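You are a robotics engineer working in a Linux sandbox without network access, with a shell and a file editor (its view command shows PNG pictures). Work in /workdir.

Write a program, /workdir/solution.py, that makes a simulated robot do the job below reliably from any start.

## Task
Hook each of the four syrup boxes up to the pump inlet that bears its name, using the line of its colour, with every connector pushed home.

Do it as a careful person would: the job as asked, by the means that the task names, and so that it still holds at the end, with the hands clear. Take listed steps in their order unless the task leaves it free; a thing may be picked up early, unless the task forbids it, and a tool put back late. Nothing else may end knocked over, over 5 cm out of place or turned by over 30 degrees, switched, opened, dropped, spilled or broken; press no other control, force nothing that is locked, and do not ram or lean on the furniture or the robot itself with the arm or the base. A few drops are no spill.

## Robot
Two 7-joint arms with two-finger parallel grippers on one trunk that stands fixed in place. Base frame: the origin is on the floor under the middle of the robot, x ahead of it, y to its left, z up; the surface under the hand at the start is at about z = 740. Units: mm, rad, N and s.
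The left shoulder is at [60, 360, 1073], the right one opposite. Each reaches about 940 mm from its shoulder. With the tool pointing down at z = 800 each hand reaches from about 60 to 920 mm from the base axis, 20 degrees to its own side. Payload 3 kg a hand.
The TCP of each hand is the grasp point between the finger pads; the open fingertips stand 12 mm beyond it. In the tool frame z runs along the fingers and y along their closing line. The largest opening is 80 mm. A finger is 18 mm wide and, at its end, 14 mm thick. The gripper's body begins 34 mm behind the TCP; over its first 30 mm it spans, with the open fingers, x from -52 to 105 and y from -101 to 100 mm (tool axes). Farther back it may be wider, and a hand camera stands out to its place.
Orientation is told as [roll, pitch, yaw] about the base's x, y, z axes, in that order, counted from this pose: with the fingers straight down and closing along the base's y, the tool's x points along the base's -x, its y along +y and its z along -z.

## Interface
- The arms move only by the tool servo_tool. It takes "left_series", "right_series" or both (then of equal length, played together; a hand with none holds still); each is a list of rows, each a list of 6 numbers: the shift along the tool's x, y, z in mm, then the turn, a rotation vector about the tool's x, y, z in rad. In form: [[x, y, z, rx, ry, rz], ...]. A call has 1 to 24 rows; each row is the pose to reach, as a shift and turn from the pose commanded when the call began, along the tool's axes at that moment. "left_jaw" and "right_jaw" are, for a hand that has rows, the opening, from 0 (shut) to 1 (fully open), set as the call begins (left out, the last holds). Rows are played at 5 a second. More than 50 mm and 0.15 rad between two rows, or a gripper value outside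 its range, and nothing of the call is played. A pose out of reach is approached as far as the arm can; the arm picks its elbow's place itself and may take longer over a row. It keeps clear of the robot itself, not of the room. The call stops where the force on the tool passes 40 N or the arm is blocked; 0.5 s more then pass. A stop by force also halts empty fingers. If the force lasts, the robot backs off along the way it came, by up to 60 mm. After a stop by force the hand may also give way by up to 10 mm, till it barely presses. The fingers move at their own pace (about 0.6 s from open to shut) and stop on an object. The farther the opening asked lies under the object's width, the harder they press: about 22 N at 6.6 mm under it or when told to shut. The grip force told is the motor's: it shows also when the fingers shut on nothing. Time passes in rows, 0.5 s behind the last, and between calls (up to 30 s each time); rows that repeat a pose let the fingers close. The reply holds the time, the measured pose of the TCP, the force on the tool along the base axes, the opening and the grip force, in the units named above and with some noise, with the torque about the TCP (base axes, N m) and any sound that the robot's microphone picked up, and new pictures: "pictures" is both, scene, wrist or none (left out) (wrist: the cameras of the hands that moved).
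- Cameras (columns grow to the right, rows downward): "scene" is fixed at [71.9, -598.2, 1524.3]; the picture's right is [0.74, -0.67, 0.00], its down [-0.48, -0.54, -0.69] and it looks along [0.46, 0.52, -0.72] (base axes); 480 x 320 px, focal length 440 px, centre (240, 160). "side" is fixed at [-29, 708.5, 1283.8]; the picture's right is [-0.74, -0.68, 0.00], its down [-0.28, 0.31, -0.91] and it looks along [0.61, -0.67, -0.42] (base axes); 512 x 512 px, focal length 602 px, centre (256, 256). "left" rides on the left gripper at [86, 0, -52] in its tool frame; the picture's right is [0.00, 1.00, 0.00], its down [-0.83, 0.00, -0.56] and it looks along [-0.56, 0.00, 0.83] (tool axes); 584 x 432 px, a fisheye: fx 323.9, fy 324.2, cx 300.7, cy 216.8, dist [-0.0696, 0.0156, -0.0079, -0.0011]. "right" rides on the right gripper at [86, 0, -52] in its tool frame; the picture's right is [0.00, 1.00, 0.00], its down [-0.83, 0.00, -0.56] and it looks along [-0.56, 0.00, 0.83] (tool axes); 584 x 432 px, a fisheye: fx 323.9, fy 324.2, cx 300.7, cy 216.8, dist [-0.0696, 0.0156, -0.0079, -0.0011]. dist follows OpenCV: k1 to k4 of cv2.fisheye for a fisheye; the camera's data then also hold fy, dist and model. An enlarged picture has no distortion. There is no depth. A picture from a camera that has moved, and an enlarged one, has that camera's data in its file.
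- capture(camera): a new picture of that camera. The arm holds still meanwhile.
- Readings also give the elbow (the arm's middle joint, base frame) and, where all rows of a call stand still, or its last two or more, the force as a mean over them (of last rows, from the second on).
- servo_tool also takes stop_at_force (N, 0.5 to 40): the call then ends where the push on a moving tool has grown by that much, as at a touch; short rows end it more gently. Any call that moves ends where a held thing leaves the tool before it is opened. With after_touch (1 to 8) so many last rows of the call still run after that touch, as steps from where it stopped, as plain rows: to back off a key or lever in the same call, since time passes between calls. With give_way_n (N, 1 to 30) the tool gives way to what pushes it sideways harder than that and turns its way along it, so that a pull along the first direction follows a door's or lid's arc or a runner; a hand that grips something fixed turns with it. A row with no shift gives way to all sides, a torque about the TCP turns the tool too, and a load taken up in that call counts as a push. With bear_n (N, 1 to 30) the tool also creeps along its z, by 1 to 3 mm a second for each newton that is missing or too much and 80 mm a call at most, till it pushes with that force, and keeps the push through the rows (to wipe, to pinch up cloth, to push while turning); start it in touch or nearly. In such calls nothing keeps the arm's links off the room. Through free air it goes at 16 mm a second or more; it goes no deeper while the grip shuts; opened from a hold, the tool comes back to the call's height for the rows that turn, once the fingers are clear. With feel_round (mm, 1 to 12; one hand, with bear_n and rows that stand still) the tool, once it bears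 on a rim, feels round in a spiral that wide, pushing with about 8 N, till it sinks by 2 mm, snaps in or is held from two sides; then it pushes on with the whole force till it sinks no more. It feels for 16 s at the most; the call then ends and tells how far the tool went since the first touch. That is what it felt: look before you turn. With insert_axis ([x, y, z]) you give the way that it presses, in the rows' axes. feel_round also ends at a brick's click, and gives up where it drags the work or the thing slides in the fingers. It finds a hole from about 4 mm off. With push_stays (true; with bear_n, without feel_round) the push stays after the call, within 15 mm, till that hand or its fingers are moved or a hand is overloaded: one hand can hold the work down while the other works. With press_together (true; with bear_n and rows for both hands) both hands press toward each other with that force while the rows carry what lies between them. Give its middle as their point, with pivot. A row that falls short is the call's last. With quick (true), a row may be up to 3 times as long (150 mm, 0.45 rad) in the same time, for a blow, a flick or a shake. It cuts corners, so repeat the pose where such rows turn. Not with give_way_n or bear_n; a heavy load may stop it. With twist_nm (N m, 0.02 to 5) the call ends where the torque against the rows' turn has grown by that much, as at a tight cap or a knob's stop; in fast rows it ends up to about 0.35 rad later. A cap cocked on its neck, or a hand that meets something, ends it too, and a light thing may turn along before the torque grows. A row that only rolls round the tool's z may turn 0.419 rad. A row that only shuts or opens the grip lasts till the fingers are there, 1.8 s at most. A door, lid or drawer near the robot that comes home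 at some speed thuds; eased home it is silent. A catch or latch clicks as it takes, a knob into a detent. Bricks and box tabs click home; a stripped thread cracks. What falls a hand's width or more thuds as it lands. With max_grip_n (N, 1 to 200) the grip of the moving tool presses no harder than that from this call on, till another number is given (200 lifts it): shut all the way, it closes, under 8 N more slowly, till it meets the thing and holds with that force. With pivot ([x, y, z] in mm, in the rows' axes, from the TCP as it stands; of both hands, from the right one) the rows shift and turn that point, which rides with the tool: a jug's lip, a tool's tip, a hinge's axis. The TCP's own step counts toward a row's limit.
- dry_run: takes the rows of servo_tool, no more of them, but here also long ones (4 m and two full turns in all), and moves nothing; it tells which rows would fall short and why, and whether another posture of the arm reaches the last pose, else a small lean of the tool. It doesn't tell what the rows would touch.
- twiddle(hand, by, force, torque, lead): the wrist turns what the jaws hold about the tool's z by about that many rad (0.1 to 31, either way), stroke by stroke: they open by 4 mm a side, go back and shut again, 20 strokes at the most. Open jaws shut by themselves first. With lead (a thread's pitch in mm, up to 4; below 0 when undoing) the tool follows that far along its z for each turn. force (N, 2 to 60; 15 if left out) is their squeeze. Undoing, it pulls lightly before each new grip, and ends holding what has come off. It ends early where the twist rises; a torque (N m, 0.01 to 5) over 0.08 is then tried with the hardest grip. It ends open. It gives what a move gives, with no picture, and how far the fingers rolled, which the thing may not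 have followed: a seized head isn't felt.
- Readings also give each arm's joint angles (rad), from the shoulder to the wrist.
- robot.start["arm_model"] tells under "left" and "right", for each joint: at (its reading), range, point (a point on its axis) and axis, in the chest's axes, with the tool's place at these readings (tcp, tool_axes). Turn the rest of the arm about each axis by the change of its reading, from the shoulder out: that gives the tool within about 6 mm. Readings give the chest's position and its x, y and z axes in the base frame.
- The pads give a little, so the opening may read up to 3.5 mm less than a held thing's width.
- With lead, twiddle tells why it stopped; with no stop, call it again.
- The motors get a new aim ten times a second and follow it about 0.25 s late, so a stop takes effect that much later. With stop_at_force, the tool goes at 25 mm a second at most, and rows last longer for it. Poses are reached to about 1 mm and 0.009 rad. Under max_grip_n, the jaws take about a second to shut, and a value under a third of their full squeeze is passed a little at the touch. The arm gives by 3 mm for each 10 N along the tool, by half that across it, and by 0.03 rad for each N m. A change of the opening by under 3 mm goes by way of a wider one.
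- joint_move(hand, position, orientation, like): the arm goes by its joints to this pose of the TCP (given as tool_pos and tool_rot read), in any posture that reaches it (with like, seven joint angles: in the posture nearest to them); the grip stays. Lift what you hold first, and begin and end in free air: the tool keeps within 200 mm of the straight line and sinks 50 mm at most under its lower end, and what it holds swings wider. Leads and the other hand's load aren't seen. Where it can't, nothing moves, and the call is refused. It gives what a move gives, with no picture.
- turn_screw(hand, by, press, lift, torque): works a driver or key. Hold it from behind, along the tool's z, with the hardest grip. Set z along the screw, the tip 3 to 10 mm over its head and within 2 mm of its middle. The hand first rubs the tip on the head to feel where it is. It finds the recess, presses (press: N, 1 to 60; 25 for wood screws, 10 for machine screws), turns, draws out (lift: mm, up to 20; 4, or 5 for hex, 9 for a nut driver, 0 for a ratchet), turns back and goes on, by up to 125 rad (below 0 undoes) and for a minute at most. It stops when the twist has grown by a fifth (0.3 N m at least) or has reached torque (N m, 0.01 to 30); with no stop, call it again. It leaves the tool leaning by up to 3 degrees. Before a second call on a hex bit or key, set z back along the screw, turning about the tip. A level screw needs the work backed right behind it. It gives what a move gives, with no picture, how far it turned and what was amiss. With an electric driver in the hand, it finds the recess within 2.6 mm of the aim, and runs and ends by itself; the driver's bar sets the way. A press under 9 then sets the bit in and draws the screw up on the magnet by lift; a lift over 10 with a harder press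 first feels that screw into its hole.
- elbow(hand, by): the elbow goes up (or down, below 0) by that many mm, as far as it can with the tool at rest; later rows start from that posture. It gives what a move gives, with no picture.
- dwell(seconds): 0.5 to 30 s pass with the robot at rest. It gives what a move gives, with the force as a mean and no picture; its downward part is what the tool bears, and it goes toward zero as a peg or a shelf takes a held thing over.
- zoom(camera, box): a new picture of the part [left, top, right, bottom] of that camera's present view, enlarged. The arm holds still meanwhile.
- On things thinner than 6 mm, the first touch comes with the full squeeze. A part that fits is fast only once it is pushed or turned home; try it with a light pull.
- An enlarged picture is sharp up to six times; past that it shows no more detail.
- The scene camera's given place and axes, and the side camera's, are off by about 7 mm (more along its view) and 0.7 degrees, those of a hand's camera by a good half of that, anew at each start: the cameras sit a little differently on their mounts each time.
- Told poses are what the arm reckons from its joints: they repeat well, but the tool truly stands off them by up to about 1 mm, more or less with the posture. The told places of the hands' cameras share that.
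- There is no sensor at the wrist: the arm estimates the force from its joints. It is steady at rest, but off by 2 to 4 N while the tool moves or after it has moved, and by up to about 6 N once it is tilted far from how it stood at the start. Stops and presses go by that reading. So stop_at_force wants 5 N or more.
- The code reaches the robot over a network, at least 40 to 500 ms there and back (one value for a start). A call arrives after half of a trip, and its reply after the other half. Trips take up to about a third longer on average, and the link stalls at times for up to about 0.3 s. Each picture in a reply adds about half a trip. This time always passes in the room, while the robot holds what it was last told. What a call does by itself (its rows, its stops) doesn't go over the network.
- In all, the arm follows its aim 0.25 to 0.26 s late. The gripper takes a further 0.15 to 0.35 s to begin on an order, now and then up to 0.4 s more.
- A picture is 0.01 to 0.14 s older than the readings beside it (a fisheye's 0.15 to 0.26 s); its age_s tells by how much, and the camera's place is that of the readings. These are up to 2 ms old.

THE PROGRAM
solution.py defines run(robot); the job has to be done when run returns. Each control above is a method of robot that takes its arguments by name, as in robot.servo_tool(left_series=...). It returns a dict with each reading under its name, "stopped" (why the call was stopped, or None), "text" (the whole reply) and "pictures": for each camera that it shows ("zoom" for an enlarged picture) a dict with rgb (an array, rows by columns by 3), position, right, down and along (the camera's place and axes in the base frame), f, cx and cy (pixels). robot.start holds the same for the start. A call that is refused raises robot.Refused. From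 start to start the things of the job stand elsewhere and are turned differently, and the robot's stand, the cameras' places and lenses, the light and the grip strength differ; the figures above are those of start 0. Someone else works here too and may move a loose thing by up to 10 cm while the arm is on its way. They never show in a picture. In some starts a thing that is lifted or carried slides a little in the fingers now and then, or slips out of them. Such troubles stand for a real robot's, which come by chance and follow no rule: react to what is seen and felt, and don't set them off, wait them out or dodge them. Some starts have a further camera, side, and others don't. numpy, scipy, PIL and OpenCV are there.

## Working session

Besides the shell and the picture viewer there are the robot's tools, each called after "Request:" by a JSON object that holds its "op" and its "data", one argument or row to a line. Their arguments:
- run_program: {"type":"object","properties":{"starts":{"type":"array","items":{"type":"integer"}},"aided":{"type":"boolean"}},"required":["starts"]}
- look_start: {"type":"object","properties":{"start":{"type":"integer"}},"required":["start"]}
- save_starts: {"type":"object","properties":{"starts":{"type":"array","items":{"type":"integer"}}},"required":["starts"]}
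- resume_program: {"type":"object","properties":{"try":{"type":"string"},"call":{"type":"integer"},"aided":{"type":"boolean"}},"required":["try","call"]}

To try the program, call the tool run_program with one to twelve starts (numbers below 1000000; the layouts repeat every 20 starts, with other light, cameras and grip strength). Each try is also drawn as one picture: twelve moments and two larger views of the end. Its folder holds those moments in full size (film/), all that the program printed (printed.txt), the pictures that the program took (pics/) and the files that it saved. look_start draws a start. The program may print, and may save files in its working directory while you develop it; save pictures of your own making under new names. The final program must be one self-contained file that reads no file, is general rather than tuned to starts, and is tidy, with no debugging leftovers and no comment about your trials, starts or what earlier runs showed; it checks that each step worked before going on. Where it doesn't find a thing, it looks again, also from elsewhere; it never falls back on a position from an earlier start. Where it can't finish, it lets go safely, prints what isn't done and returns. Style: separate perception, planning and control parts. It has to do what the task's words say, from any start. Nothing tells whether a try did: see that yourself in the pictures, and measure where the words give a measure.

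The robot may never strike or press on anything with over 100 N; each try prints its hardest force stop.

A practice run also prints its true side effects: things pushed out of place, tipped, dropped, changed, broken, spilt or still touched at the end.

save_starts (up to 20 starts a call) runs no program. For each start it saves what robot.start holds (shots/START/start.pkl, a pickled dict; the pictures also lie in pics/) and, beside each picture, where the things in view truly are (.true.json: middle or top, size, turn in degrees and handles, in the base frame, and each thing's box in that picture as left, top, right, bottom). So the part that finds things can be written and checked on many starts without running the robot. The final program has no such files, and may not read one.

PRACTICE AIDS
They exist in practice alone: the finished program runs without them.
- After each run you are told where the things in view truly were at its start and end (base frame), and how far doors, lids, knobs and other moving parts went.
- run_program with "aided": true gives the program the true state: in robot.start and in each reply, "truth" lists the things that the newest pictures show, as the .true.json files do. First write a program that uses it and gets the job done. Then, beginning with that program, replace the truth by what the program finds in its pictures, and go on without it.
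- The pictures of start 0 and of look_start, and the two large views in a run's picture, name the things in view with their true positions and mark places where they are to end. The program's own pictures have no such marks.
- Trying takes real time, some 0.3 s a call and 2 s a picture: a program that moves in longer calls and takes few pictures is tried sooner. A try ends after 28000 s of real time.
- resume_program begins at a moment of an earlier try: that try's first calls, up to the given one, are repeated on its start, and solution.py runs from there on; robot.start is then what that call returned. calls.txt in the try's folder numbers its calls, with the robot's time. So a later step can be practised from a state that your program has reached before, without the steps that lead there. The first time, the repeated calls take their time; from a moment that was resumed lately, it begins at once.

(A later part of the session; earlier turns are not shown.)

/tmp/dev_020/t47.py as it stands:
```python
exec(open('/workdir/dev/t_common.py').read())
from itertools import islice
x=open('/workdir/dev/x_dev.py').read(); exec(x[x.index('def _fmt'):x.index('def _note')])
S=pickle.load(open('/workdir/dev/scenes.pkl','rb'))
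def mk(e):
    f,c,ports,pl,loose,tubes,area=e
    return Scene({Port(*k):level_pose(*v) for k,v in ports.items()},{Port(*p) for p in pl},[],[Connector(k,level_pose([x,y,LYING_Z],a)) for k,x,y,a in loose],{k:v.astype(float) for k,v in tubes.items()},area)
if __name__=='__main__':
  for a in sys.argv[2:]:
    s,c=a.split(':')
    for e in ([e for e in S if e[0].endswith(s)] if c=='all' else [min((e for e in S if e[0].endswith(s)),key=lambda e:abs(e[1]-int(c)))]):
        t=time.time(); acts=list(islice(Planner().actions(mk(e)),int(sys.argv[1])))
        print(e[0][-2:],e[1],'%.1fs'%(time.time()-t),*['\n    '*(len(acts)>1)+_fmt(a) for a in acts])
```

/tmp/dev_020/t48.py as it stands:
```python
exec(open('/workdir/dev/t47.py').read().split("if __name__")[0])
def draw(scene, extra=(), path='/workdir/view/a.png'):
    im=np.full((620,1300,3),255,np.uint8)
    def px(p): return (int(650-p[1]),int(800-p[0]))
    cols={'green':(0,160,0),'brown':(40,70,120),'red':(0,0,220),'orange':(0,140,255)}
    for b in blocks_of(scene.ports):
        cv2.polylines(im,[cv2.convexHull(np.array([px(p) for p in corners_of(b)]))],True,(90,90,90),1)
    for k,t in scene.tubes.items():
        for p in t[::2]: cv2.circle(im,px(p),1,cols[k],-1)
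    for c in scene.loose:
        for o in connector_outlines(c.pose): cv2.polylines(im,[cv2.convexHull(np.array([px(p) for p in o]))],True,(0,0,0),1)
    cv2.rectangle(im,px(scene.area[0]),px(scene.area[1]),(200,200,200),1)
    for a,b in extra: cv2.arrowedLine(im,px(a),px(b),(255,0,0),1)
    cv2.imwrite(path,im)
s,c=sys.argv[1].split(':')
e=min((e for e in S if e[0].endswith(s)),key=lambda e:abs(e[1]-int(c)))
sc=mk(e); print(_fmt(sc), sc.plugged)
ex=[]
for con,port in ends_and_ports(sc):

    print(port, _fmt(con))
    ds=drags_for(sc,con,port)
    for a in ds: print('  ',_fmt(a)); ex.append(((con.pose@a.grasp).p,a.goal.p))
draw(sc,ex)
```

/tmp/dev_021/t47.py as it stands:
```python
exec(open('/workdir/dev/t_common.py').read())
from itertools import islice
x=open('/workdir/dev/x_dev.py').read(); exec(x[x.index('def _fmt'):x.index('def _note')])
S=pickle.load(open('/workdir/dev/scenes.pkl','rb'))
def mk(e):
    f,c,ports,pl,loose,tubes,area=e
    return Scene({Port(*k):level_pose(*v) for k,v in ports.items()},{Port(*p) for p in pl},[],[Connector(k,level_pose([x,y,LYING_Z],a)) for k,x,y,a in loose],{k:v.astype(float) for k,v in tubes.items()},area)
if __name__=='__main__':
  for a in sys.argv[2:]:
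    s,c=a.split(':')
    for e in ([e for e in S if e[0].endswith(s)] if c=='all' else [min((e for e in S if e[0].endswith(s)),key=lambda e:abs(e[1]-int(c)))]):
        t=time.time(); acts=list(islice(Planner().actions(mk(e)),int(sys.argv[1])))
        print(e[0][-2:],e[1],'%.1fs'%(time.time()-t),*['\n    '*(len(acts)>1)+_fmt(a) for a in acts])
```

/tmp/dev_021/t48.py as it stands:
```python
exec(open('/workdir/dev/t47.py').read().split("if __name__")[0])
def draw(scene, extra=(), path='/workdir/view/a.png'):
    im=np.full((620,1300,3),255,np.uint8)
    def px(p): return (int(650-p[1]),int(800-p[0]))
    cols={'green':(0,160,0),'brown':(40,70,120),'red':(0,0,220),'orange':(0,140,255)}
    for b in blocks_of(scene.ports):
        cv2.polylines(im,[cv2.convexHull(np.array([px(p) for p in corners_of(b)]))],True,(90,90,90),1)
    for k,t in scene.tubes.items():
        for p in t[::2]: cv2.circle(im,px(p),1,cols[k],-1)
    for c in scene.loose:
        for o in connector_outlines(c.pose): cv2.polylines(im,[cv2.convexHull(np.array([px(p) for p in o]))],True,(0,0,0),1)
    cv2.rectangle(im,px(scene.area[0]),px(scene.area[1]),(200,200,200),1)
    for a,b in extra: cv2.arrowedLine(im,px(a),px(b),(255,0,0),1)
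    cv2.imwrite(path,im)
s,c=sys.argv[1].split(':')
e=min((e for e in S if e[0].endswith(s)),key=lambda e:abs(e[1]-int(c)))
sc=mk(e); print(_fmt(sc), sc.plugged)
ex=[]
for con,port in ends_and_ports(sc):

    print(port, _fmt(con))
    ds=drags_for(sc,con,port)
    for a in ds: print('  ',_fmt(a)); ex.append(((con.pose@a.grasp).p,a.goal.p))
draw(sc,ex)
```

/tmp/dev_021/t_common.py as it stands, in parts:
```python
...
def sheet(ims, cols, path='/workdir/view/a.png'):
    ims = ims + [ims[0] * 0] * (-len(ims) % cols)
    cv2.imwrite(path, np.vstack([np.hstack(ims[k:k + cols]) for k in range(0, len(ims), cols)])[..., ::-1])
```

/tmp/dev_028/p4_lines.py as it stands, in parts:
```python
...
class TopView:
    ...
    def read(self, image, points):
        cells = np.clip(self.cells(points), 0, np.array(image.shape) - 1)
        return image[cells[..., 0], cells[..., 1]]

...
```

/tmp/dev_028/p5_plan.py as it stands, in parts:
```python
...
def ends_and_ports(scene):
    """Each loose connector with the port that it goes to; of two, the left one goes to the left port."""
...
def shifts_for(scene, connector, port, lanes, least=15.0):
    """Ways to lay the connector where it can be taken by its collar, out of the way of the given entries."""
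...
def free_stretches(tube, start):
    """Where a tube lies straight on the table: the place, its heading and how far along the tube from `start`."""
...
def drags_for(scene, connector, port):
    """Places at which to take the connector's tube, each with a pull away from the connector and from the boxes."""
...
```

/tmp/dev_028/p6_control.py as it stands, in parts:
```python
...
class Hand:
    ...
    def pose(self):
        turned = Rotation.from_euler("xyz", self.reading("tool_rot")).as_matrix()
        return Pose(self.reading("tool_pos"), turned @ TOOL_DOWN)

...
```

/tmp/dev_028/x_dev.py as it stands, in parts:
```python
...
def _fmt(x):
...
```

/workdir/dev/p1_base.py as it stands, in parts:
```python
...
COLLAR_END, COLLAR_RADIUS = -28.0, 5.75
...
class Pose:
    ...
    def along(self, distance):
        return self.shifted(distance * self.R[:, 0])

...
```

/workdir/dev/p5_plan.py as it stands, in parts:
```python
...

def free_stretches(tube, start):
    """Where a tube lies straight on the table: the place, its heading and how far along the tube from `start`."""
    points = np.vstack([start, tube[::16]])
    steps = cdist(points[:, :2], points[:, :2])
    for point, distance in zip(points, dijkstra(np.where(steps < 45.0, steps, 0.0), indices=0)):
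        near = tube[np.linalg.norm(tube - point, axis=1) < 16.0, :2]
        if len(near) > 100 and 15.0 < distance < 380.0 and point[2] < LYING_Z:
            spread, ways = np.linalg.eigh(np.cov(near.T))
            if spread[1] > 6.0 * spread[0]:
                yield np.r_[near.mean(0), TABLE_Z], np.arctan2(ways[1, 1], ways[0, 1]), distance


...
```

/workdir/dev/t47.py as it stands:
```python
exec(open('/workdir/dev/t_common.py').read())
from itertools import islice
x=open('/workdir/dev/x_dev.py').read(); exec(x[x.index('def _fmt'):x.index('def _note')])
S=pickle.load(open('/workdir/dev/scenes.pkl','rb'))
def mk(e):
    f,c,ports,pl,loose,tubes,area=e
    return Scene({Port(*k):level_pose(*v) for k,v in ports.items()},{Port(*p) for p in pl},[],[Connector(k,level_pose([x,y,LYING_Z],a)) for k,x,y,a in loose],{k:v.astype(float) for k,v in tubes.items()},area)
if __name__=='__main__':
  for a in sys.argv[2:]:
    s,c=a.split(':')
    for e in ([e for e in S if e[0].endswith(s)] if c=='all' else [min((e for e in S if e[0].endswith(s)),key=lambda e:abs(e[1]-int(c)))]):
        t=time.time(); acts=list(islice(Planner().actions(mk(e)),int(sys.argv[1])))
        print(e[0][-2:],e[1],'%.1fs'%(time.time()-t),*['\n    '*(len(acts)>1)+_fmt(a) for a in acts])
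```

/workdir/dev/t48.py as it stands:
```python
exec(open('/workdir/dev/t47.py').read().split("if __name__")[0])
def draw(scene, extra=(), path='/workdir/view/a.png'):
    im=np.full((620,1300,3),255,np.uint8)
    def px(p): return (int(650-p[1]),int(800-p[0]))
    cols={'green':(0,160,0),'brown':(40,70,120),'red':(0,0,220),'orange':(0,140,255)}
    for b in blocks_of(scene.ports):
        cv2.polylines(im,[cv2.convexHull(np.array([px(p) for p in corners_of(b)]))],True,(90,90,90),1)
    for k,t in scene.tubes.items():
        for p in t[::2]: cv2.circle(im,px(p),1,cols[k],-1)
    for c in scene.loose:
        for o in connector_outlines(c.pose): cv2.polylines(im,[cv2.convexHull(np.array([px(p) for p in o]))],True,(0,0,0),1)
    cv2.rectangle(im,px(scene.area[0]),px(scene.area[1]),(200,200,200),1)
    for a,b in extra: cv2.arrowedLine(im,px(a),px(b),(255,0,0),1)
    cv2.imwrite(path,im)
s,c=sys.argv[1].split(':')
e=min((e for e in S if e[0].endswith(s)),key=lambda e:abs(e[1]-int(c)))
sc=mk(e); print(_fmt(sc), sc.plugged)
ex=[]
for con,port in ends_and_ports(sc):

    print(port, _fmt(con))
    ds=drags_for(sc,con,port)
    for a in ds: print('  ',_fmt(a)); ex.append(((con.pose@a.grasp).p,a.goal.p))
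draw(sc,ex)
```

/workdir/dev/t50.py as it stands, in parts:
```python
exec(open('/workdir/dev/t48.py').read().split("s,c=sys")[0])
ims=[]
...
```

```bash
cd /workdir/dev; cat p6_control.py
```

```text
# ======================================================================================
# Control
# ======================================================================================

MOST_ACTIONS, MOST_RESEATS = 55, 3
MOST_GAP, MOST_OVERRUN = 2.1, 6.0
ASTRIDE_OPENING = 15.0


class Setback(Exception):
    """A step didn't work; the job looks again and plans anew."""


class Link:
    """The robot, with its latest readings and all that it has heard."""

    def __init__(self, robot):
        self.robot, self.readings, self.sounds = robot, dict(robot.start), []

    def note(self, reply):
        self.readings.update(reply)
        self.sounds.append(reply.get("heard") or "")
        return reply

    def listen(self):
        """Gives a function that tells whether a sound has been heard from now on."""
        first = len(self.sounds)
        return lambda sound: any(sound in heard for heard in self.sounds[first:])


class Hand:
    """One arm with its gripper and its camera."""

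    ELBOW_UP = [0.0, -0.55, 0.0, 2.4, 0.0, 1.35, 0.0]

    def __init__(self, link, name):
        self.link, self.robot, self.name = link, link.robot, name
        self.first_picture, self.first_pose = self.robot.start["pictures"][name], self.pose
        self.mount, self.white = np.zeros(6), None

    def reading(self, what):
        return np.array(self.link.readings[f"{self.name}_{what}"], float)

    @property
    def pose(self):
        turned = Rotation.from_euler("xyz", self.reading("tool_rot")).as_matrix()
        return Pose(self.reading("tool_pos"), turned @ TOOL_DOWN)

    @property
    def width(self):
        return float(self.reading("grip_width"))

    def is_at(self, pose, distance, angle):
        off = pose.inverse() @ self.pose
        return np.linalg.norm(off.p) < distance and np.linalg.norm(turn_of(off.R)) < angle

    def short_of(self, pose, axis):
        return float((pose.p - self.pose.p) @ axis)

    def rows_to(self, poses):
        base = self.pose.inverse()
        return [np.r_[step.p, turn_of(step.R)].tolist() for step in (base @ pose for pose in poses)]

    def play(self, rows, opening=None, **options):
        if opening is not None:
            options[f"{self.name}_jaw"] = opening / 80.0
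        try:
            return self.link.note(self.robot.servo_tool(**{f"{self.name}_series": rows}, **options))
        except self.robot.Refused as refusal:
            raise Setback(f"a move of the {self.name} hand was refused") from refusal

    def reaches(self, path):
        try:
            return "fall short" not in self.robot.dry_run(**{f"{self.name}_series": self.rows_to(path)})["text"]
        except self.robot.Refused:
            return False

    def follow(self, path, step=40.0, guard=None, opening=None, rest=0):
        """Goes along a path; a touch of `guard` newtons, or not getting there, is a setback."""
        poses = steps_along(self.pose, path, step, 0.11)
        options = {"stop_at_force": guard} if guard else {}
        while poses:
            rows, reached, poses = self.rows_to(poses[:20]), poses[:20][-1], poses[20:]
            reply = self.play(rows + ([] if poses else rows[-1:] * rest), opening, **options)
            if reply["stopped"]:
                slipped = "left the tool" in reply["stopped"]
                raise Setback(f"the {self.name} hand {'lost its hold' if slipped else 'was held up on its way'}")
            if not self.is_at(reached, 15.0, 0.1):
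                raise Setback(f"the {self.name} hand fell short")
            poses = steps_along(self.pose, poses[:1], 1.2 * step, 0.14) + poses[1:]

    def go_by(self, routes, rest=0):
        """Goes with care by the first of the routes that is in its reach."""
        route = next((route for route in routes if self.reaches(route)), None)
        if route is None:
            raise Setback(f"the {self.name} hand has no way to go")
        self.follow(route, guard=12.0, rest=rest)

    def carry(self, obstacles, goal, shape, heights, rest=0):
        self.go_by(carry_routes(self.name, obstacles, self.pose, goal, shape, heights), rest)

    def settle(self, pose, guard=12.0):
        """Goes to a pose close by and takes out what it is off by."""
        for _ in range(3):
            self.follow([pose], step=8.0, guard=guard)
            if self.is_at(pose, 0.8, 0.01):
                break

    def creep(self, shift, step, limit=None):
        """Moves by a small shift, slowly, till the push grows by `limit`."""
        count = int(np.clip(np.ceil(np.linalg.norm(shift) / step), 1, 24))
        rows = [np.r_[self.pose.R.T @ shift * (k + 1) / count, 0, 0, 0].tolist() for k in range(count)]
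        self.play(rows, **({"stop_at_force": limit} if limit else {}))

    def jerk(self, shift):
        self.play(self.rows_to([self.pose.shifted(shift)] * 2), quick=True)

    def feel_in(self, axis):
        """Presses what it holds along an axis, and feels round for the hole if it meets a rim."""
        self.play([[0.0] * 6] * 3, bear_n=13.0, feel_round=8.0, insert_axis=(self.pose.R.T @ axis).tolist())

    def grip(self, opening):
        self.play([[0.0] * 6] * 3, opening)
        return self.width

    def rise(self, z=CLEAR_Z):
        """Goes up by whatever way the arm can; where a tube holds it back, it gives way to the pull."""
        for attempt in range(4):
            if self.pose.p[2] < z - 15.0:
                pull = self.reading("contact_force") * [1, 1, 0]
                give = 40.0 * unit(pull) if attempt and np.linalg.norm(pull) > 3.5 else 0.0
                with suppress(Setback):
                    self.go_by(ways_up(self.pose.shifted(give), z, SHOULDERS[self.name]))

    def view_of(self, picture):
        return View(picture, self.pose, self.mount, self.white, self.width)

    def look(self):
        return self.view_of(self.robot.capture(camera=self.name)["pictures"][self.name])

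    def look_closely(self, point, radius):
        lens = View(self.first_picture, self.first_pose, self.mount)
        spot = self.first_pose.to_world(self.pose.to_local(point))
        size = np.array(lens.rgb.shape[1::-1])
        half = np.clip(radius / lens.mm_per_pixel(spot), 45.0, 140.0)
        centre = np.clip(lens.project(spot), half, size - half)
        box = [int(edge) for edge in np.r_[centre - half, centre + half]]
        return self.view_of(self.robot.zoom(camera=self.name, box=box)["pictures"]["zoom"])

    def go_looking(self, pose):
        """Goes, open, toward a pose above everything on the table; a picture is of use from wherever it gets to."""
        with suppress(Setback):
            self.follow([pose], guard=12.0 if self.pose.p[2] < CLEAR_Z - 45.0 else None, opening=80.0, rest=3)

    def go_elbow_up(self, pose):
        """Goes to a pose high above the table, in the posture that leaves its joints the most play."""
        if self.is_at(pose, 5.0, 0.03):
            return
        self.rise(CLEAR_Z + 60.0)
        if self.pose.p[2] > CLEAR_Z - 45.0:
            turned = Rotation.from_matrix(pose.R @ TOOL_DOWN).as_euler("xyz")
            with suppress(self.robot.Refused):
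                self.link.note(self.robot.joint_move(hand=self.name, position=pose.p.tolist(),
                                                     orientation=turned.tolist(), like=self.ELBOW_UP))
        self.go_looking(pose)


class Observer:
    """Keeps up with what is where, from the hands' cameras."""

    # The left camera's place, heading and lean (degrees); the right one's are their mirror image.
    SURVEY = [((330, 290, 1190), 0, -8), ((300, 400, 1030), -45, 12),
              ((270, 150, 1000), 0, 22), ((300, 0, 1030), 45, 12)]
    FURTHER = [((330, 480, 1020), 10, 18), ((250, 330, 1010), 0, 22),
               ((400, 280, 1030), 35, 12), ((380, 20, 1020), 0, 15)]
    # The left camera's places for looking down on the table, counted from the pump's foot on the floor.
    LOOKOUTS = [(-275, 300, 1190), (-130, 200, 1190), (-200, 430, 1190), (-40, 320, 1170)]

    def __init__(self, hands):
        self.hands = hands
        self.ports, self.plugged, self.propped, self.area = {}, {}, [], None
        self.corrections, self.doubted = [], []

    def tour(self, hand, stops):
        views = []
        for place, yaw, lean in stops:
            side = SIDE[hand.name]
            hand.go_looking(camera_at(np.multiply(place, [1, side, 1]), side * np.radians(yaw), np.radians(lean)))
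            view = hand.look()
            if hand.white is None:
                hand.white = view.white = table_colour(view)
            views.append(view)
        self.stand_by(hand)
        return views, [sighting for view in views for sighting in sight_ports(view)]

    @staticmethod
    def stand_by(hand):
        hand.go_elbow_up(camera_at([400.0, 380.0 * SIDE[hand.name], 1190.0], 0.0, 0.0))

    def survey(self):
        """Finds the ports, and from them how each camera sits on its hand."""
        sightings = []
        for hand in self.hands:
            self.stand_by(hand)
        for hand in self.hands:
            hand.mount = np.zeros(6)
            views, seen = self.tour(hand, self.SURVEY)
            hand.mount = fit_mount(views, seen)
            sightings += [remounted(sighting, hand.mount) for sighting in seen]
        for stop, hand in product(self.FURTHER, self.hands):
            if min(len(agreeing(sightings, port)) for port in PORTS) < 2:
                sightings += self.tour(hand, [stop])[1]
        groups = {port: agreeing(sightings, port) for port in PORTS}
        self.ports.update({port: median_pose([s.pose for s in group]) for port, group in groups.items() if group})
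        self.propped = propped_boxes(groups)

    @property
    def pump(self):
        return blocks_of(self.ports)[-1].face.p

    def park(self, hand, lookout=LOOKOUTS[0]):
        place = np.multiply(lookout, [1, SIDE[hand.name], 1]) + self.pump * [1, 1, 0]
        hand.go_elbow_up(camera_at(place, 0.0, np.radians(-8.0)))

    def nearest_hand(self, point):
        return self.hands[int(point[1] < self.pump[1])]

    def check_boxes(self, views):
        """Finds anew each box whose ring is no longer where it was."""
        for port in BOXES:
            hand = self.nearest_hand(self.ports[port].p)
            ring = fit_ring(views[hand], self.ports[port])
            if not (ring and ring.support > 0.4 and apart(ring.pose, self.ports[port]) < 5.0):
                self.find_box(hand, port)
                self.park(hand)

    def find_box(self, hand, port):
        old = self.ports[port]
        for swing in np.radians([0.0, 25.0, -25.0]):
            yaw = 0.5 * old.yaw + swing
            hand.go_looking(camera_at(at_height(old, 1020.0).p - 280.0 * heading(yaw), yaw, np.radians(14.0)))
            view = hand.look()
            rings = [fit_ring(view, old)] + find_rings(view, old.p)
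            rings = [ring for ring in rings if ring and ring.support > 0.5 and ring.port(hand.white) == port]
            if rings:
                found = max(rings, key=lambda ring: ring.support).pose
                self.ports[port] = old if port in self.plugged and apart(found, old) < 3.0 else found
                break

    def refine(self, hand, port):
        """Takes a port's place from close by; where the held tube hides too much of its ring, only checks it."""
        face = self.ports[port]
        view = hand.look_closely(face.p, 45.0)
        ring = fit_ring(view, face, yaw_sigma=0.005)
        alike = ring and abs(ring.pose.yaw - face.yaw) < 0.03 and abs(ring.pose.p[2] - face.p[2]) < 1.5
        if ring and apart(ring.pose, face) < 10.0 and (ring.support > 0.6 or alike):
            self.ports[port] = ring.pose.along(np.clip(ring.pose.to_local(face.p)[0], -3.0, 3.0) / 2)
        elif not shows_ring(view, face, port.colour):
            raise Setback("the port is not where it was")

    def corrected(self, guess):
        """What closer looks have made of a connector that seems to lie so."""
        for seemed, found in self.corrections:
            if seemed.colour == guess.colour and apart(seemed.pose, guess.pose) < 6.0:
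                guess = found
        return guess

    def forget(self, connector):
        self.corrections = [(seemed, found) for seemed, found in self.corrections
                            if seemed.colour != connector.colour or apart(seemed.pose, connector.pose) > 40.0]

    def loose_ends(self, colour, tops):
        """The connectors of a colour that aren't plugged in: the best of what looks like one."""
        seats = [seat(self.ports[port]) for port in self.plugged if port.colour == colour]
        found = []
        for hand, top in tops.items():
            for score, guess in top.connectors(colour):
                seated = any(np.linalg.norm(top.view.at_height(s.p, LYING_Z) - guess.pose.p) < 22.0 for s in seats)
                if (guess.pose.p[1] - self.pump[1]) * SIDE[hand.name] > -10.0 and not seated:
                    known = self.corrected(guess)
                    doubts = sum(c.colour == colour and apart(c.pose, known.pose) < 12.0 for c in self.doubted)
                    found.append((score + 0.5 * (known is not guess) - 0.5 * doubts, known))
        ends = []
        for score, guess in sorted(found, key=lambda entry: -entry[0]):
            if score > LEAST_SCORE and all(apart(end.pose, guess.pose) > 20.0 for end in ends):
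                ends.append(guess)
        return ends[:2 - len(seats)]

    def tube(self, colour, tops):
        seats = [seat(self.ports[port]) for port in self.plugged if port.colour == colour]
        parts = []
        for hand, top in tops.items():
            points = top.tube_points(colour)
            parts.append(tube_heights(top.view, points[(points[:, 1] - self.pump[1]) * SIDE[hand.name] > -10.0], seats))
        return np.vstack(parts)

    def scene(self, lookout):
        """What lies where now; each hand looks at its own half of the table."""
        for hand in self.hands:
            self.park(hand, lookout)
        views = {hand: hand.look() for hand in self.hands}
        self.check_boxes(views)
        xs, outward = self.pump[0] + np.arange(-TABLE_BEFORE_PUMP, 100.0), np.arange(-70.0, TABLE_BESIDE_PUMP)
        tops = {hand: TopView(view, xs, np.sort(self.pump[1] + SIDE[hand.name] * outward), blocks_of(self.ports))
                for hand, view in views.items()}
        loose = [end for colour in COLOURS for end in self.loose_ends(colour, tops)]
        if self.area is None:
            places = np.array([c.pose.p[:2] for c in loose] + [pose.p[:2] for pose in self.ports.values()])
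            self.area = np.array([places.min(0) - [0.0, 60.0], places.max(0) + [0.0, 60.0]])
        tubes = {colour: self.tube(colour, tops) for colour in COLOURS}
        return Scene(dict(self.ports), set(self.plugged), self.propped, loose, tubes, self.area)

    def confirm(self, hand, connector, grasp):
        """Looks at a connector from right above; gives the picture and the connector as that shows it."""
< truncated lines 317-319 >
...       found = find_again(view, connector, blocks_of(self.ports))
        if not found:
            self.forget(connector)
            self.doubted.append(connector)
            raise Setback(f"the {connector.colour} connector is not where it was")
        self.corrections.append((connector, found))
        if apart(found.pose, connector.pose) > 8.0 or abs(wrap(found.pose.yaw - connector.pose.yaw)) > 0.3:
            raise Setback(f"the {connector.colour} connector lies otherwise than it seemed to")
        return view, found

    def gap(self, hand, port):
        """How far a port's connector is seen to stand out from its seat, or None where the port is empty."""
        face, roll = self.ports[port], self.plugged[port].roll
        inward, there = np.sign(self.pump[1] - face.p[1]) * face.R[:, 1], False
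        for aside in (0.0, 70.0):
            place = at_height(face.along(-25.0), 1110.0).p + aside * inward
            hand.go_elbow_up(camera_at(place, 0.5 * face.yaw, np.radians(-8.0)))
            view = hand.look_closely(seat(face).p, 50.0)
            gap = gap_to_seat(view, port, face, roll)
            if gap is not None:
                return gap
            there |= shows_colour(view, seat(face), port.colour)
        return 0.0 if there else None


class Job:
    """Looks, picks the best action that a hand can reach, does it, and so on till all is plugged."""

    def __init__(self, robot):
        self.link = Link(robot)
        self.hands = [Hand(self.link, name) for name in HANDS]
        self.observer, self.planner = Observer(self.hands), Planner()
        self.skills = {Plug: self.plug, Shift: self.shift, Tug: self.shift, Drag: self.drag}
        self.latched, self.reseats = set(), Counter()

    def run(self):
        self.observer.survey()
        if len(self.observer.ports) == len(PORTS):
            self.work()
        for hand in self.hands:
            self.observer.stand_by(hand)
        for port in PORTS:
            if port not in self.latched:
                print(f"Not done: the {SYRUPS[port.colour]} line is not home in its {port.kind} port.")

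    def work(self):
        """Acts till nothing is left to do; looks over the plugs then, and whenever one may sit loose."""
        for _ in range(MOST_ACTIONS):
            heard = self.link.listen()
            acted = len(self.observer.plugged) < len(PORTS) and self.act()
            unsure = any(self.reseats[port] < MOST_RESEATS for port in self.observer.plugged.keys() - self.latched)
            if (heard("pop") or unsure or not acted) and self.all_seated() and not acted:
                return

    def act(self):
        """Does one action; looks from further places if it finds none. False if there is none at all."""
        for lookout in Observer.LOOKOUTS:
            scene = self.observer.scene(lookout)
            hand, action = self.choose(scene)
            if action:
                try:
                    self.skills[type(action)](hand, scene, action)
                    self.planner.note(action, worked=True)
                except Setback as setback:
                    print(f"Trying again: {setback}.")
                    self.planner.note(action, worked=False)
                hand.rise()
                self.observer.park(hand)
                if isinstance(action, Tug):
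                    self.observer.survey()
                return True
        return False

    def choose(self, scene):
        for action in self.planner.actions(scene):
            hand, path = self.hands[HANDS.index(action.hand)], action.way(scene)
            self.make_room(hand, path)
            if hand.reaches(path + [at_height(path[-1], CLEAR_Z - 70.0)]):
                return hand, action
        return None, None

    def make_room(self, hand, path):
        """Takes the other hand out to its side if the path comes near it."""
        other = next(other for other in self.hands if other is not hand)
        side = SIDE[other.name]
        if min(side * (other.pose.p[1] - pose.p[1]) for pose in path) < 300.0:
            other.go_elbow_up(camera_at([330.0, 620.0 * side, 1190.0], 0.0, 0.0))

    def hover(self, hand, scene, action, opening):
        """Brings the hand over a connector and finds exactly how that lies."""
        above, rough = self.observer.confirm(hand, action.connector, action.grasp)
        pick = rough.pose @ action.grasp
        if solids(scene, action.connector).clearance([pick], hand_shape(opening))[0] < 0.0:
            raise Setback(f"the hand has no room at the {rough.colour} connector")
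        if not hand.reaches([at_height(pick, CLEAR_Z), pick]):
            raise Setback(f"the {hand.name} hand can't get down to the {rough.colour} connector")
        hand.follow([at_height(pick, CLEAR_Z)])
        hand.follow([pick.shifted(80.0 * UP)], guard=15.0, rest=3)
        self.observer.forget(rough)
        return exact_pose(above, hand.look_closely(rough.pose.p, 42.0), rough.pose)

    @staticmethod
    def lay_down(hand, obstacles, goal, shape):
        """Carries what the hand holds to a pose on the table, or failing that lowers it where it is."""
        heights = goal.p[2] + np.array([32.0, 55.0, 80.0])
        heights = np.unique(np.maximum(heights, min(hand.pose.p[2], heights[-1])))
        try:
            hand.carry(obstacles, goal.shifted(10.0 * UP), shape, heights)
        finally:
            if hand.width > 3.0:
                hand.creep((goal.p[2] + 0.5 - hand.pose.p[2]) * UP, 1.5, 7.0)

    def shift(self, hand, scene, action):
        lying = self.hover(hand, scene, action, PINCH_OPENING)
        pick = tilted_pose(lying.p, lying.yaw, np.clip(lying.pitch, -0.2, 0.2)) @ action.grasp
        obstacles, shape = solids(scene, action.connector), hand_shape(32.0, action.grasp)
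        hand.follow([pick.shifted(20.0 * UP)], guard=12.0, opening=PINCH_OPENING)
        hand.settle(pick.shifted(9.0 * UP))
        hand.creep(-9.0 * UP, 1.5, 7.0)
        try:
            if not 27.0 < hand.grip(0.0) < 39.0:
                raise Setback(f"the fingers missed the {action.connector.colour} connector")
            if isinstance(action, Tug):
                with suppress(Setback):
                    hand.carry(obstacles, action.stroke[0], shape, action.stroke[0].p[2:])
                    hand.jerk(action.stroke[1].p - action.stroke[0].p)
            self.lay_down(hand, obstacles, action.goal, shape)
        finally:
            hand.grip(PINCH_OPENING)

    def drag(self, hand, scene, action):
        self.observer.forget(self.observer.confirm(hand, action.connector, action.grasp)[1])
        _, above, pick = action.way_down()
        hand.follow([above], opening=TUBE_OPENING)
        hand.follow([pick.shifted(30.0 * UP)], guard=15.0)
        hand.settle(pick.shifted(12.0 * UP))
        hand.creep(-12.0 * UP, 1.5, 7.0)
        try:
            if not 2.0 < hand.grip(0.0) < 10.0:
                raise Setback(f"the fingers missed the {action.connector.colour} tube")
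            self.lay_down(hand, solids(scene), action.goal, hand_shape(8.0))
        finally:
            hand.grip(TUBE_OPENING)

    def plug(self, hand, scene, action):
        grasp = self.take_by_collar(hand, scene, action)
        with self.holding(hand, scene, action, grasp):
            self.carry_to_port(hand, scene, action, grasp)
            self.push_home(hand, action, grasp)

    @contextmanager
    def holding(self, hand, scene, action, grasp):
        """Lets go of the collar afterwards; after a setback it first lays what it still holds back on the table."""
        try:
            yield
        except Setback:
            self.observer.ports[action.port] = scene.ports[action.port]
            if hand.width > 3.0:
                goals = resting_places(scene, action.connector, action.port, {}, 15.0)[0] or [action.connector.pose]
                with suppress(Setback):
                    self.lay_down(hand, solids(scene, action.connector), goals[0] @ grasp, hand_shape(12.0, grasp))
            raise
        finally:
            self.release_collar(hand, grasp)

    def take_by_collar(self, hand, scene, action):
        """Shuts the fingers on the collar, up against the body; gives the tool's pose in the connector's frame."""
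        lying = as_taken(self.hover(hand, scene, action, COLLAR_OPENING), lean_of(action.grasp))
        behind = above_table(lying.along(-5.0) @ action.grasp, hand_shape(COLLAR_OPENING))
        hand.follow([behind.shifted(30.0 * UP)], guard=12.0, opening=COLLAR_OPENING)
        hand.settle(behind.shifted(22.0 * UP))
        with suppress(Setback):
            hand.settle(behind, guard=8.0)
        if not hand.is_at(behind, 5.0, 0.05):
            raise Setback(f"the fingers can't get down to the {action.connector.colour} connector's collar")
        hand.grip(ASTRIDE_OPENING)
        hand.creep(8.0 * heading(lying.yaw), 1.5, 8.0)
        if not 7.5 < hand.grip(0.0) < 11.5:
            self.release_collar(hand, action.grasp)
            raise Setback(f"the fingers missed the {action.connector.colour} connector's collar")
        return Pose(np.r_[action.grasp.p[:2], lying.to_local(hand.pose.p)[2]], action.grasp.R)

    @staticmethod
    def release_collar(hand, grasp):
        hand.grip(COLLAR_OPENING)
        held = hand.pose @ grasp.inverse()
        way_out = [held.along(-3.0), held.along(-5.0).shifted(30.0 * held.R[:, 2])]
        with suppress(Setback):
            hand.follow([pose @ grasp for pose in way_out], step=8.0, guard=15.0)

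    def carry_to_port(self, hand, scene, action, grasp):
        """Brings the connector right before its port, whose place it takes from close by on the way."""
        view_from = viewing_pose(seat(scene.ports[action.port], action.roll), grasp)
        obstacles, shape = solids(scene, action.connector), hand_shape(12.0, grasp)
        hand.carry(obstacles, view_from, shape, view_from.p[2:], rest=3)
        if hand.width < 7.5:
            raise Setback(f"the {action.connector.colour} connector slipped")
        self.observer.refine(hand, action.port)
        seated = seat(self.observer.ports[action.port], action.roll)
        hand.follow([seated.along(-SPIGOT_LENGTH - 12.0) @ grasp], guard=12.0)
        hand.settle(seated.along(-SPIGOT_LENGTH - 5.0) @ grasp)

    def push_home(self, hand, plug, grasp):
        """Feels the spigot into the port and pushes till it clicks; draws it out again if it doesn't.

        A connector that leaves the fingers on the way counts as being in the port till that has been looked at.
        """
        face, heard = self.observer.ports[plug.port], self.link.listen()
        home, axis = seat(face, plug.roll) @ grasp, face.R[:, 0]
        self.observer.plugged[plug.port] = plug
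        hand.feel_in(axis)
        for limit, beyond in ((14.0, 3.5), (18.0, 7.0)):
            if not heard("snap") and -MOST_OVERRUN < hand.short_of(home, axis) < SPIGOT_LENGTH - 2.0:
                hand.creep((max(hand.short_of(home, axis), 0.0) + beyond) * axis, 0.6, limit)
        if heard("snap") or -MOST_OVERRUN < hand.short_of(home, axis) < SPIGOT_LENGTH / 2:
            self.press(hand, home, axis, 13.0 if heard("snap") else 22.0)
        if not heard("snap"):
            hand.grip(0.0)
            hand.creep((hand.short_of(home, axis) - SPIGOT_LENGTH - 12.0) * axis, 2.0)
            if hand.width > 3.0:
                del self.observer.plugged[plug.port]
            raise Setback("the connector didn't click home")
        self.note_home(plug.port, hand.short_of(home, axis))

    @staticmethod
    def press(hand, home, axis, force):
        """Presses a connector flush, with the fingers loosely astride its collar."""
        missing = hand.short_of(home, axis)
        hand.grip(ASTRIDE_OPENING)
        with suppress(Setback):
            hand.follow([home.shifted(-(missing + 1.5) * axis)], step=2.0, guard=8.0)
        hand.creep((max(missing, 0.0) + 7.0) * axis, 0.6, force)

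    def all_seated(self):
        """Looks at each plugged port from above; False if one was empty or had to be seen to."""
        scene, seated = self.observer.scene(Observer.LOOKOUTS[0]), True
        for hand in self.hands:
            ports = [port for port in scene.plugged if self.observer.nearest_hand(scene.ports[port].p) is hand]
            for port in sorted(ports, key=lambda port: scene.ports[port].p[1]):
                self.make_room(hand, [scene.ports[port]])
                seated &= self.check_seated(hand, scene, port)
            self.observer.park(hand)
        return seated

    def check_seated(self, hand, scene, port):
        """True if the port needs nothing more, or nothing more can be done for it."""
        gap, plug = self.observer.gap(hand, port), self.observer.plugged[port]
        if gap is None:
            self.note_empty(port)
            return False
        if gap < MOST_GAP and port in self.latched:
            return True
        if self.reseats[port] >= MOST_RESEATS:
            self.latched.discard(port)
            return True
        self.reseats[port] += 1
        if plug.hand != hand.name:
            self.observer.park(hand)
            hand = self.hands[HANDS.index(plug.hand)]
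        with suppress(Setback):
            self.reseat(hand, replace(scene, plugged=scene.plugged - {port}), plug)
        hand.rise()
        self.observer.park(hand)
        return False

    def reseat(self, hand, scene, plug):
        """Presses on a connector that stands out of its port; if that doesn't get it home, takes it and pushes anew."""
        seated, heard = seat(scene.ports[plug.port], plug.roll), self.link.listen()
        home, axis = seated @ plug.grasp, seated.R[:, 0]
        behind = home.shifted(-(SPIGOT_LENGTH + 2.0) * axis)
        above = behind.shifted(30.0 * seated.R[:, 2])
        self.make_room(hand, [above])
        hand.go_by([at_height(above, z), above] for z in (CLEAR_Z, CLEAR_Z - 35.0))
        hand.grip(COLLAR_OPENING)
        hand.settle(behind, guard=8.0)
        self.press(hand, home, axis, 15.0)
        missing = hand.short_of(home, axis)
        with self.holding(hand, scene, plug, plug.grasp):
            if hand.grip(0.0) < 3.0:
                self.note_empty(plug.port)
            elif heard("snap") or (plug.port in self.latched and missing < MOST_GAP):
                self.note_home(plug.port, missing)
            else:
                self.latched.discard(plug.port)
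                self.push_home(hand, plug, plug.grasp)

    def note_home(self, port, nearer):
        """Notes a connector as home, and its port's face as so much nearer than it was thought to be."""
        self.latched.add(port)
        self.observer.ports[port] = self.observer.ports[port].along(-nearer)

    def note_empty(self, port):
        print(f"Trying again: the {port.colour} connector has come out of its {port.kind} port.")
        del self.observer.plugged[port]
        self.latched.discard(port)


def run(robot):
    Job(robot).run()
```

```bash
cd /workdir/dev; cat > t70.py <<'EOF'
exec(open('/workdir/dev/t48.py').read().split("s,c=sys")[0])
ims=[]
for a in sys.argv[1:]:
    s,c=a.split(':')
    e=min((e for e in S if e[0].endswith(s)),key=lambda e:abs(e[1]-int(c))); sc=mk(e)
    ex=[]
    for con,port in ends_and_ports(sc):
        if con.colour!='brown': continue
        fs=list(free_stretches(sc.tubes[con.colour],con.pose.along(COLLAR_END-8).p))
        print(a,port,'stretches',[(p[:2].round(),round(np.degrees(y)),round(d)) for p,y,d in fs])
        for d in drags_for(sc,con,port): print('   ',_fmt(d)); ex.append(((con.pose@d.grasp).p,d.goal.p))
        for d in shifts_for(sc,con,port,{}): print('   ',_fmt(d))
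    draw(sc,ex); im=cv2.imread('/workdir/view/a.png')[150:620,50:1250]; cv2.putText(im,a,(5,20),0,0.7,(0,0,0),2); ims.append(im[...,::-1])
sheet(ims,1)
EOF
python3 t70.py 150:137 150:285 150:385
```

```text
150:137 Port(kind='box', colour='brown') stretches [(array([350.,  56.]), 140, 326), (array([358.,  41.]), 80, 310), (array([359.,  34.]), 101, 303), (array([359.,  36.]), 96, 303), (array([ 444., -105.]), 104, 131), (array([ 446., -110.]), 106, 126), (array([ 448., -115.]), 112, 121), (array([ 443., -101.]), 102, 135), (array([ 445., -108.]), 106, 128), (array([ 447., -113.]), 109, 122), (array([ 448., -116.]), 113, 119), (array([ 444., -102.]), 102, 134), (array([ 447., -113.]), 109, 122), (array([ 451., -122.]), 120, 112), (array([ 446., -109.]), 106, 126), (array([ 454., -127.]), 123, 107), (array([ 447., -114.]), 111, 120), (array([ 452., -124.]), 121, 111), (array([ 455., -128.]), 123, 105), (array([ 456., -131.]), 125, 102), (array([ 457., -132.]), 126, 100), (array([ 458., -132.]), 126, 100), (array([ 458., -134.]), 126, 98), (array([ 459., -134.]), 127, 98), (array([ 460., -135.]), 127, 96), (array([ 460., -136.]), 127, 96), (array([ 461., -137.]), 127, 95), (array([ 461., -138.]), 127, 94), (array([ 462., -139.]), 127, 93), (array([ 464., -141.]), 126, 90), (array([ 467., -145.]), 124, 85), (array([ 469., -149.]), 121, 80), (array([ 465., -142.]), 126, 90), (array([ 468., -148.]), 123, 83), (array([ 472., -155.]), 118, 74), (array([ 465., -143.]), 126, 89), (array([ 470., -151.]), 121, 79), (array([ 468., -147.]), 123, 84), (array([ 473., -157.]), 117, 72), (array([ 473., -155.]), 118, 74), (array([ 472., -154.]), 118, 75), (array([ 473., -156.]), 117, 73), (array([ 480., -171.]), 114, 56), (array([ 474., -157.]), 117, 71), (array([ 480., -171.]), 114, 56),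 (array([ 474., -158.]), 117, 71), (array([ 481., -173.]), 114, 53), (array([ 475., -160.]), 116, 69), (array([ 482., -175.]), 114, 51), (array([ 476., -162.]), 115, 67), (array([ 483., -177.]), 114, 49), (array([ 477., -164.]), 115, 64), (array([ 484., -180.]), 114, 46), (array([ 478., -167.]), 115, 61), (array([ 485., -182.]), 114, 44), (array([ 479., -168.]), 115, 60), (array([ 486., -185.]), 114, 41), (array([ 480., -171.]), 114, 57), (array([ 487., -187.]), 113, 39), (array([ 481., -173.]), 114, 55), (array([ 488., -188.]), 113, 38), (array([ 482., -174.]), 114, 53), (array([ 489., -190.]), 112, 35), (array([ 483., -176.]), 114, 51), (array([ 490., -193.]), 112, 32), (array([ 484., -179.]), 114, 48), (array([ 492., -198.]), 110, 27), (array([ 486., -184.]), 114, 43), (array([ 494., -204.]), 109, 21), (array([ 488., -189.]), 112, 37), (array([ 490., -194.]), 111, 32), (array([ 493., -202.]), 109, 23), (array([ 488., -187.]), 113, 40), (array([ 495., -208.]), 110, 16), (array([ 490., -194.]), 112, 32), (array([ 492., -199.]), 109, 26), (array([ 495., -207.]), 109, 18), (array([ 490., -193.]), 112, 34), (array([ 492., -198.]), 110, 28), (array([ 494., -203.]), 109, 23), (array([ 493., -202.]), 109, 25)]
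    Drag right box:brown at 504 -260 y-75 grasp y30 l-0 cost 65 goal 364 -53 f-45 l-0
    Drag right box:brown at 504 -260 y-75 grasp y46 l-0 cost 72 goal 364 -52 f-29 l-0
    Drag left box:brown at 504 -260 y-75 grasp y37 l-0 cost 73 goal 358 -37 f-38 l-0
    Drag right box:brown at 504 -260 y-75 grasp y39 l-0 cost 83 goal 372 -27 f-36 l-0
    Drag right box:brown at 504 -260 y-75 grasp y44 l-0 cost 85 goal 376 -36 f-31 l-0
    Drag left box:brown at 504 -260 y-75 grasp y44 l-0 cost 86 goal 376 -36 f-31 l-0
    Shift left box:brown at 504 -260 y-75 grasp y70 l28 cost 158 goal 336 -162 f-16 l28
    Shift left box:brown at 504 -260 y-75 grasp y-110 l-30 cost 208 goal 336 -162 f164 l-30
    Shift right box:brown at 504 -260 y-75 grasp y70 l28 cost 235 goal 336 -162 f-16 l28
    Shift right box:brown at 504 -260 y-75 grasp y-110 l-30 cost 247 goal 392 -308 f175 l-0
150:285 Port(kind='box', colour='brown') stretches [(array([371.,  66.]), 143, 319), (array([370.,  66.]), 143, 323), (array([372.,  65.]), 145, 316), (array([372.,  65.]), 145, 319), (array([372.,  65.]), 146, 312), (array([372.,  65.]), 145, 316), (array([373.,  64.]), 148, 308), (array([372.,  65.]), 146, 313), (array([373.,  64.]), 146, 311), (array([375.,  62.]), 142, 306), (array([378.,  60.]), 143, 305), (array([378.,  60.]), 143, 306), (array([ 445., -103.]), 102, 133), (array([ 445., -106.]), 103, 130), (array([ 447., -110.]), 106, 125), (array([ 449., -116.]), 113, 119), (array([ 444., -103.]), 102, 133), (array([ 447., -110.]), 106, 125), (array([ 449., -116.]), 113, 119), (array([ 444., -102.]), 102, 133), (array([ 450., -119.]), 116, 116), (array([ 445., -105.]), 103, 130), (array([ 453., -125.]), 123, 108), (array([ 447., -112.]), 108, 122), (array([ 455., -128.]), 124, 104), (array([ 449., -116.]),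 112, 118), (array([ 452., -123.]), 121, 111), (array([ 455., -127.]), 124, 106), (array([ 456., -130.]), 125, 103), (array([ 457., -131.]), 125, 101), (array([ 457., -131.]), 126, 101), (array([ 457., -131.]), 126, 101), (array([ 457., -131.]), 126, 102), (array([ 457., -130.]), 126, 102), (array([ 465., -141.]), 126, 89), (array([ 464., -140.]), 127, 90), (array([ 463., -139.]), 128, 91), (array([ 463., -139.]), 128, 92), (array([ 464., -140.]), 128, 92), (array([ 464., -140.]), 127, 91), (array([ 465., -142.]), 126, 89), (array([ 468., -146.]), 124, 85), (array([ 471., -151.]), 120, 78), (array([ 474., -157.]), 116, 71), (array([ 467., -145.]), 125, 86), (array([ 471., -151.]), 120, 78), (array([ 475., -159.]), 115, 68), (array([ 473., -155.]), 117, 74), (array([ 478., -165.]), 115, 62), (array([ 472., -152.]), 119, 77), (array([ 478., -165.]), 115, 62), (array([ 472., -152.]), 119, 78), (array([ 478., -164.]), 115, 63), (array([ 478., -164.]), 115, 63), (array([ 478., -165.]), 115, 62), (array([ 479., -167.]), 115, 60), (array([ 481., -172.]), 114, 55), (array([ 484., -178.]), 113, 49), (array([ 486., -182.]), 113, 44), (array([ 480., -168.]), 115, 59), (array([ 487., -186.]), 112, 40), (array([ 482., -172.]), 114, 55), (array([ 489., -190.]), 112, 35), (array([ 483., -176.]), 113, 51), (array([ 490., -193.]), 112, 32), (array([ 484., -179.]), 113, 48), (array([ 492., -197.]), 111, 27), (array([ 486., -184.]), 113, 43), (array([ 489., -189.]), 113, 36), (array([ 491., -196.]), 112, 28), (array([ 486., -183.]), 113, 44), (array([ 494., -203.]), 110, 21), (array([ 489., -189.]), 113, 37), (array([ 492., -197.]), 111, 28), (array([ 486., -183.]), 113, 44), (array([ 495., -207.]), 110, 17), (array([ 490., -193.]), 112, 33), (array([ 493., -201.]), 110, 23), (array([ 491.,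 -195.]), 112, 30), (array([ 494., -204.]), 110, 21), (array([ 492., -198.]), 111, 28), (array([ 495., -207.]), 110, 18), (array([ 496., -207.]), 110, 18), (array([ 516., -242.]), -146, 27)]
150:385 Port(kind='box', colour='brown') stretches [(array([372.,  70.]), 130, 325), (array([372.,  70.]), 131, 326), (array([371.,  71.]), 134, 328), (array([373.,  68.]), 131, 318), (array([373.,  68.]), 131, 322), (array([373.,  68.]), 131, 321), (array([373.,  68.]), 131, 321), (array([373.,  68.]), 131, 321), (array([373.,  68.]), 131, 320), (array([379.,  62.]), 133, 307), (array([ 438., -103.]), 104, 137), (array([ 438., -104.]), 105, 136), (array([ 439., -106.]), 105, 133), (array([ 440., -109.]), 106, 130), (array([ 441., -112.]), 109, 127), (array([436., -96.]), 103, 141), (array([ 444., -121.]), 119, 117), (array([ 439., -108.]), 106, 130), (array([ 441., -113.]), 111, 125), (array([436., -98.]), 103, 140), (array([ 442., -116.]), 114, 123), (array([ 446., -123.]), 121, 113), (array([ 440., -111.]), 108, 127), (array([ 443., -117.]), 116, 121), (array([ 445., -122.]), 120, 116), (array([ 446., -123.]), 121, 113), (array([ 447., -124.]), 122, 112), (array([ 447., -124.]), 122, 113), (array([ 452., -133.]), 129, 102), (array([ 451., -131.]), 128, 104), (array([ 456., -138.]), 131, 96), (array([ 454., -135.]), 130, 100), (array([ 459., -140.]), 131, 93), (array([ 457., -138.]), 131, 96), (array([ 463., -146.]), 128, 86), (array([ 462., -144.]), 129, 88), (array([ 461., -143.]), 130, 90), (array([ 467., -151.]), 124, 77), (array([ 468., -152.]), 124, 76), (array([ 468., -153.]), 124, 75), (array([ 466., -149.]), 125, 83), (array([ 468., -152.]), 123, 77), (array([ 469., -154.]), 123, 71), (array([ 470., -155.]), 121, 68), (array([ 472., -159.]), 121, 66), (array([ 470., -156.]),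 118, 68), (array([ 484., -180.]), 118, 53), (array([ 489., -190.]), 110, 37), (array([ 494., -202.]), 110, 22), (array([ 495., -205.]), 110, 19), (array([ 496., -209.]), 111, 17)]
```

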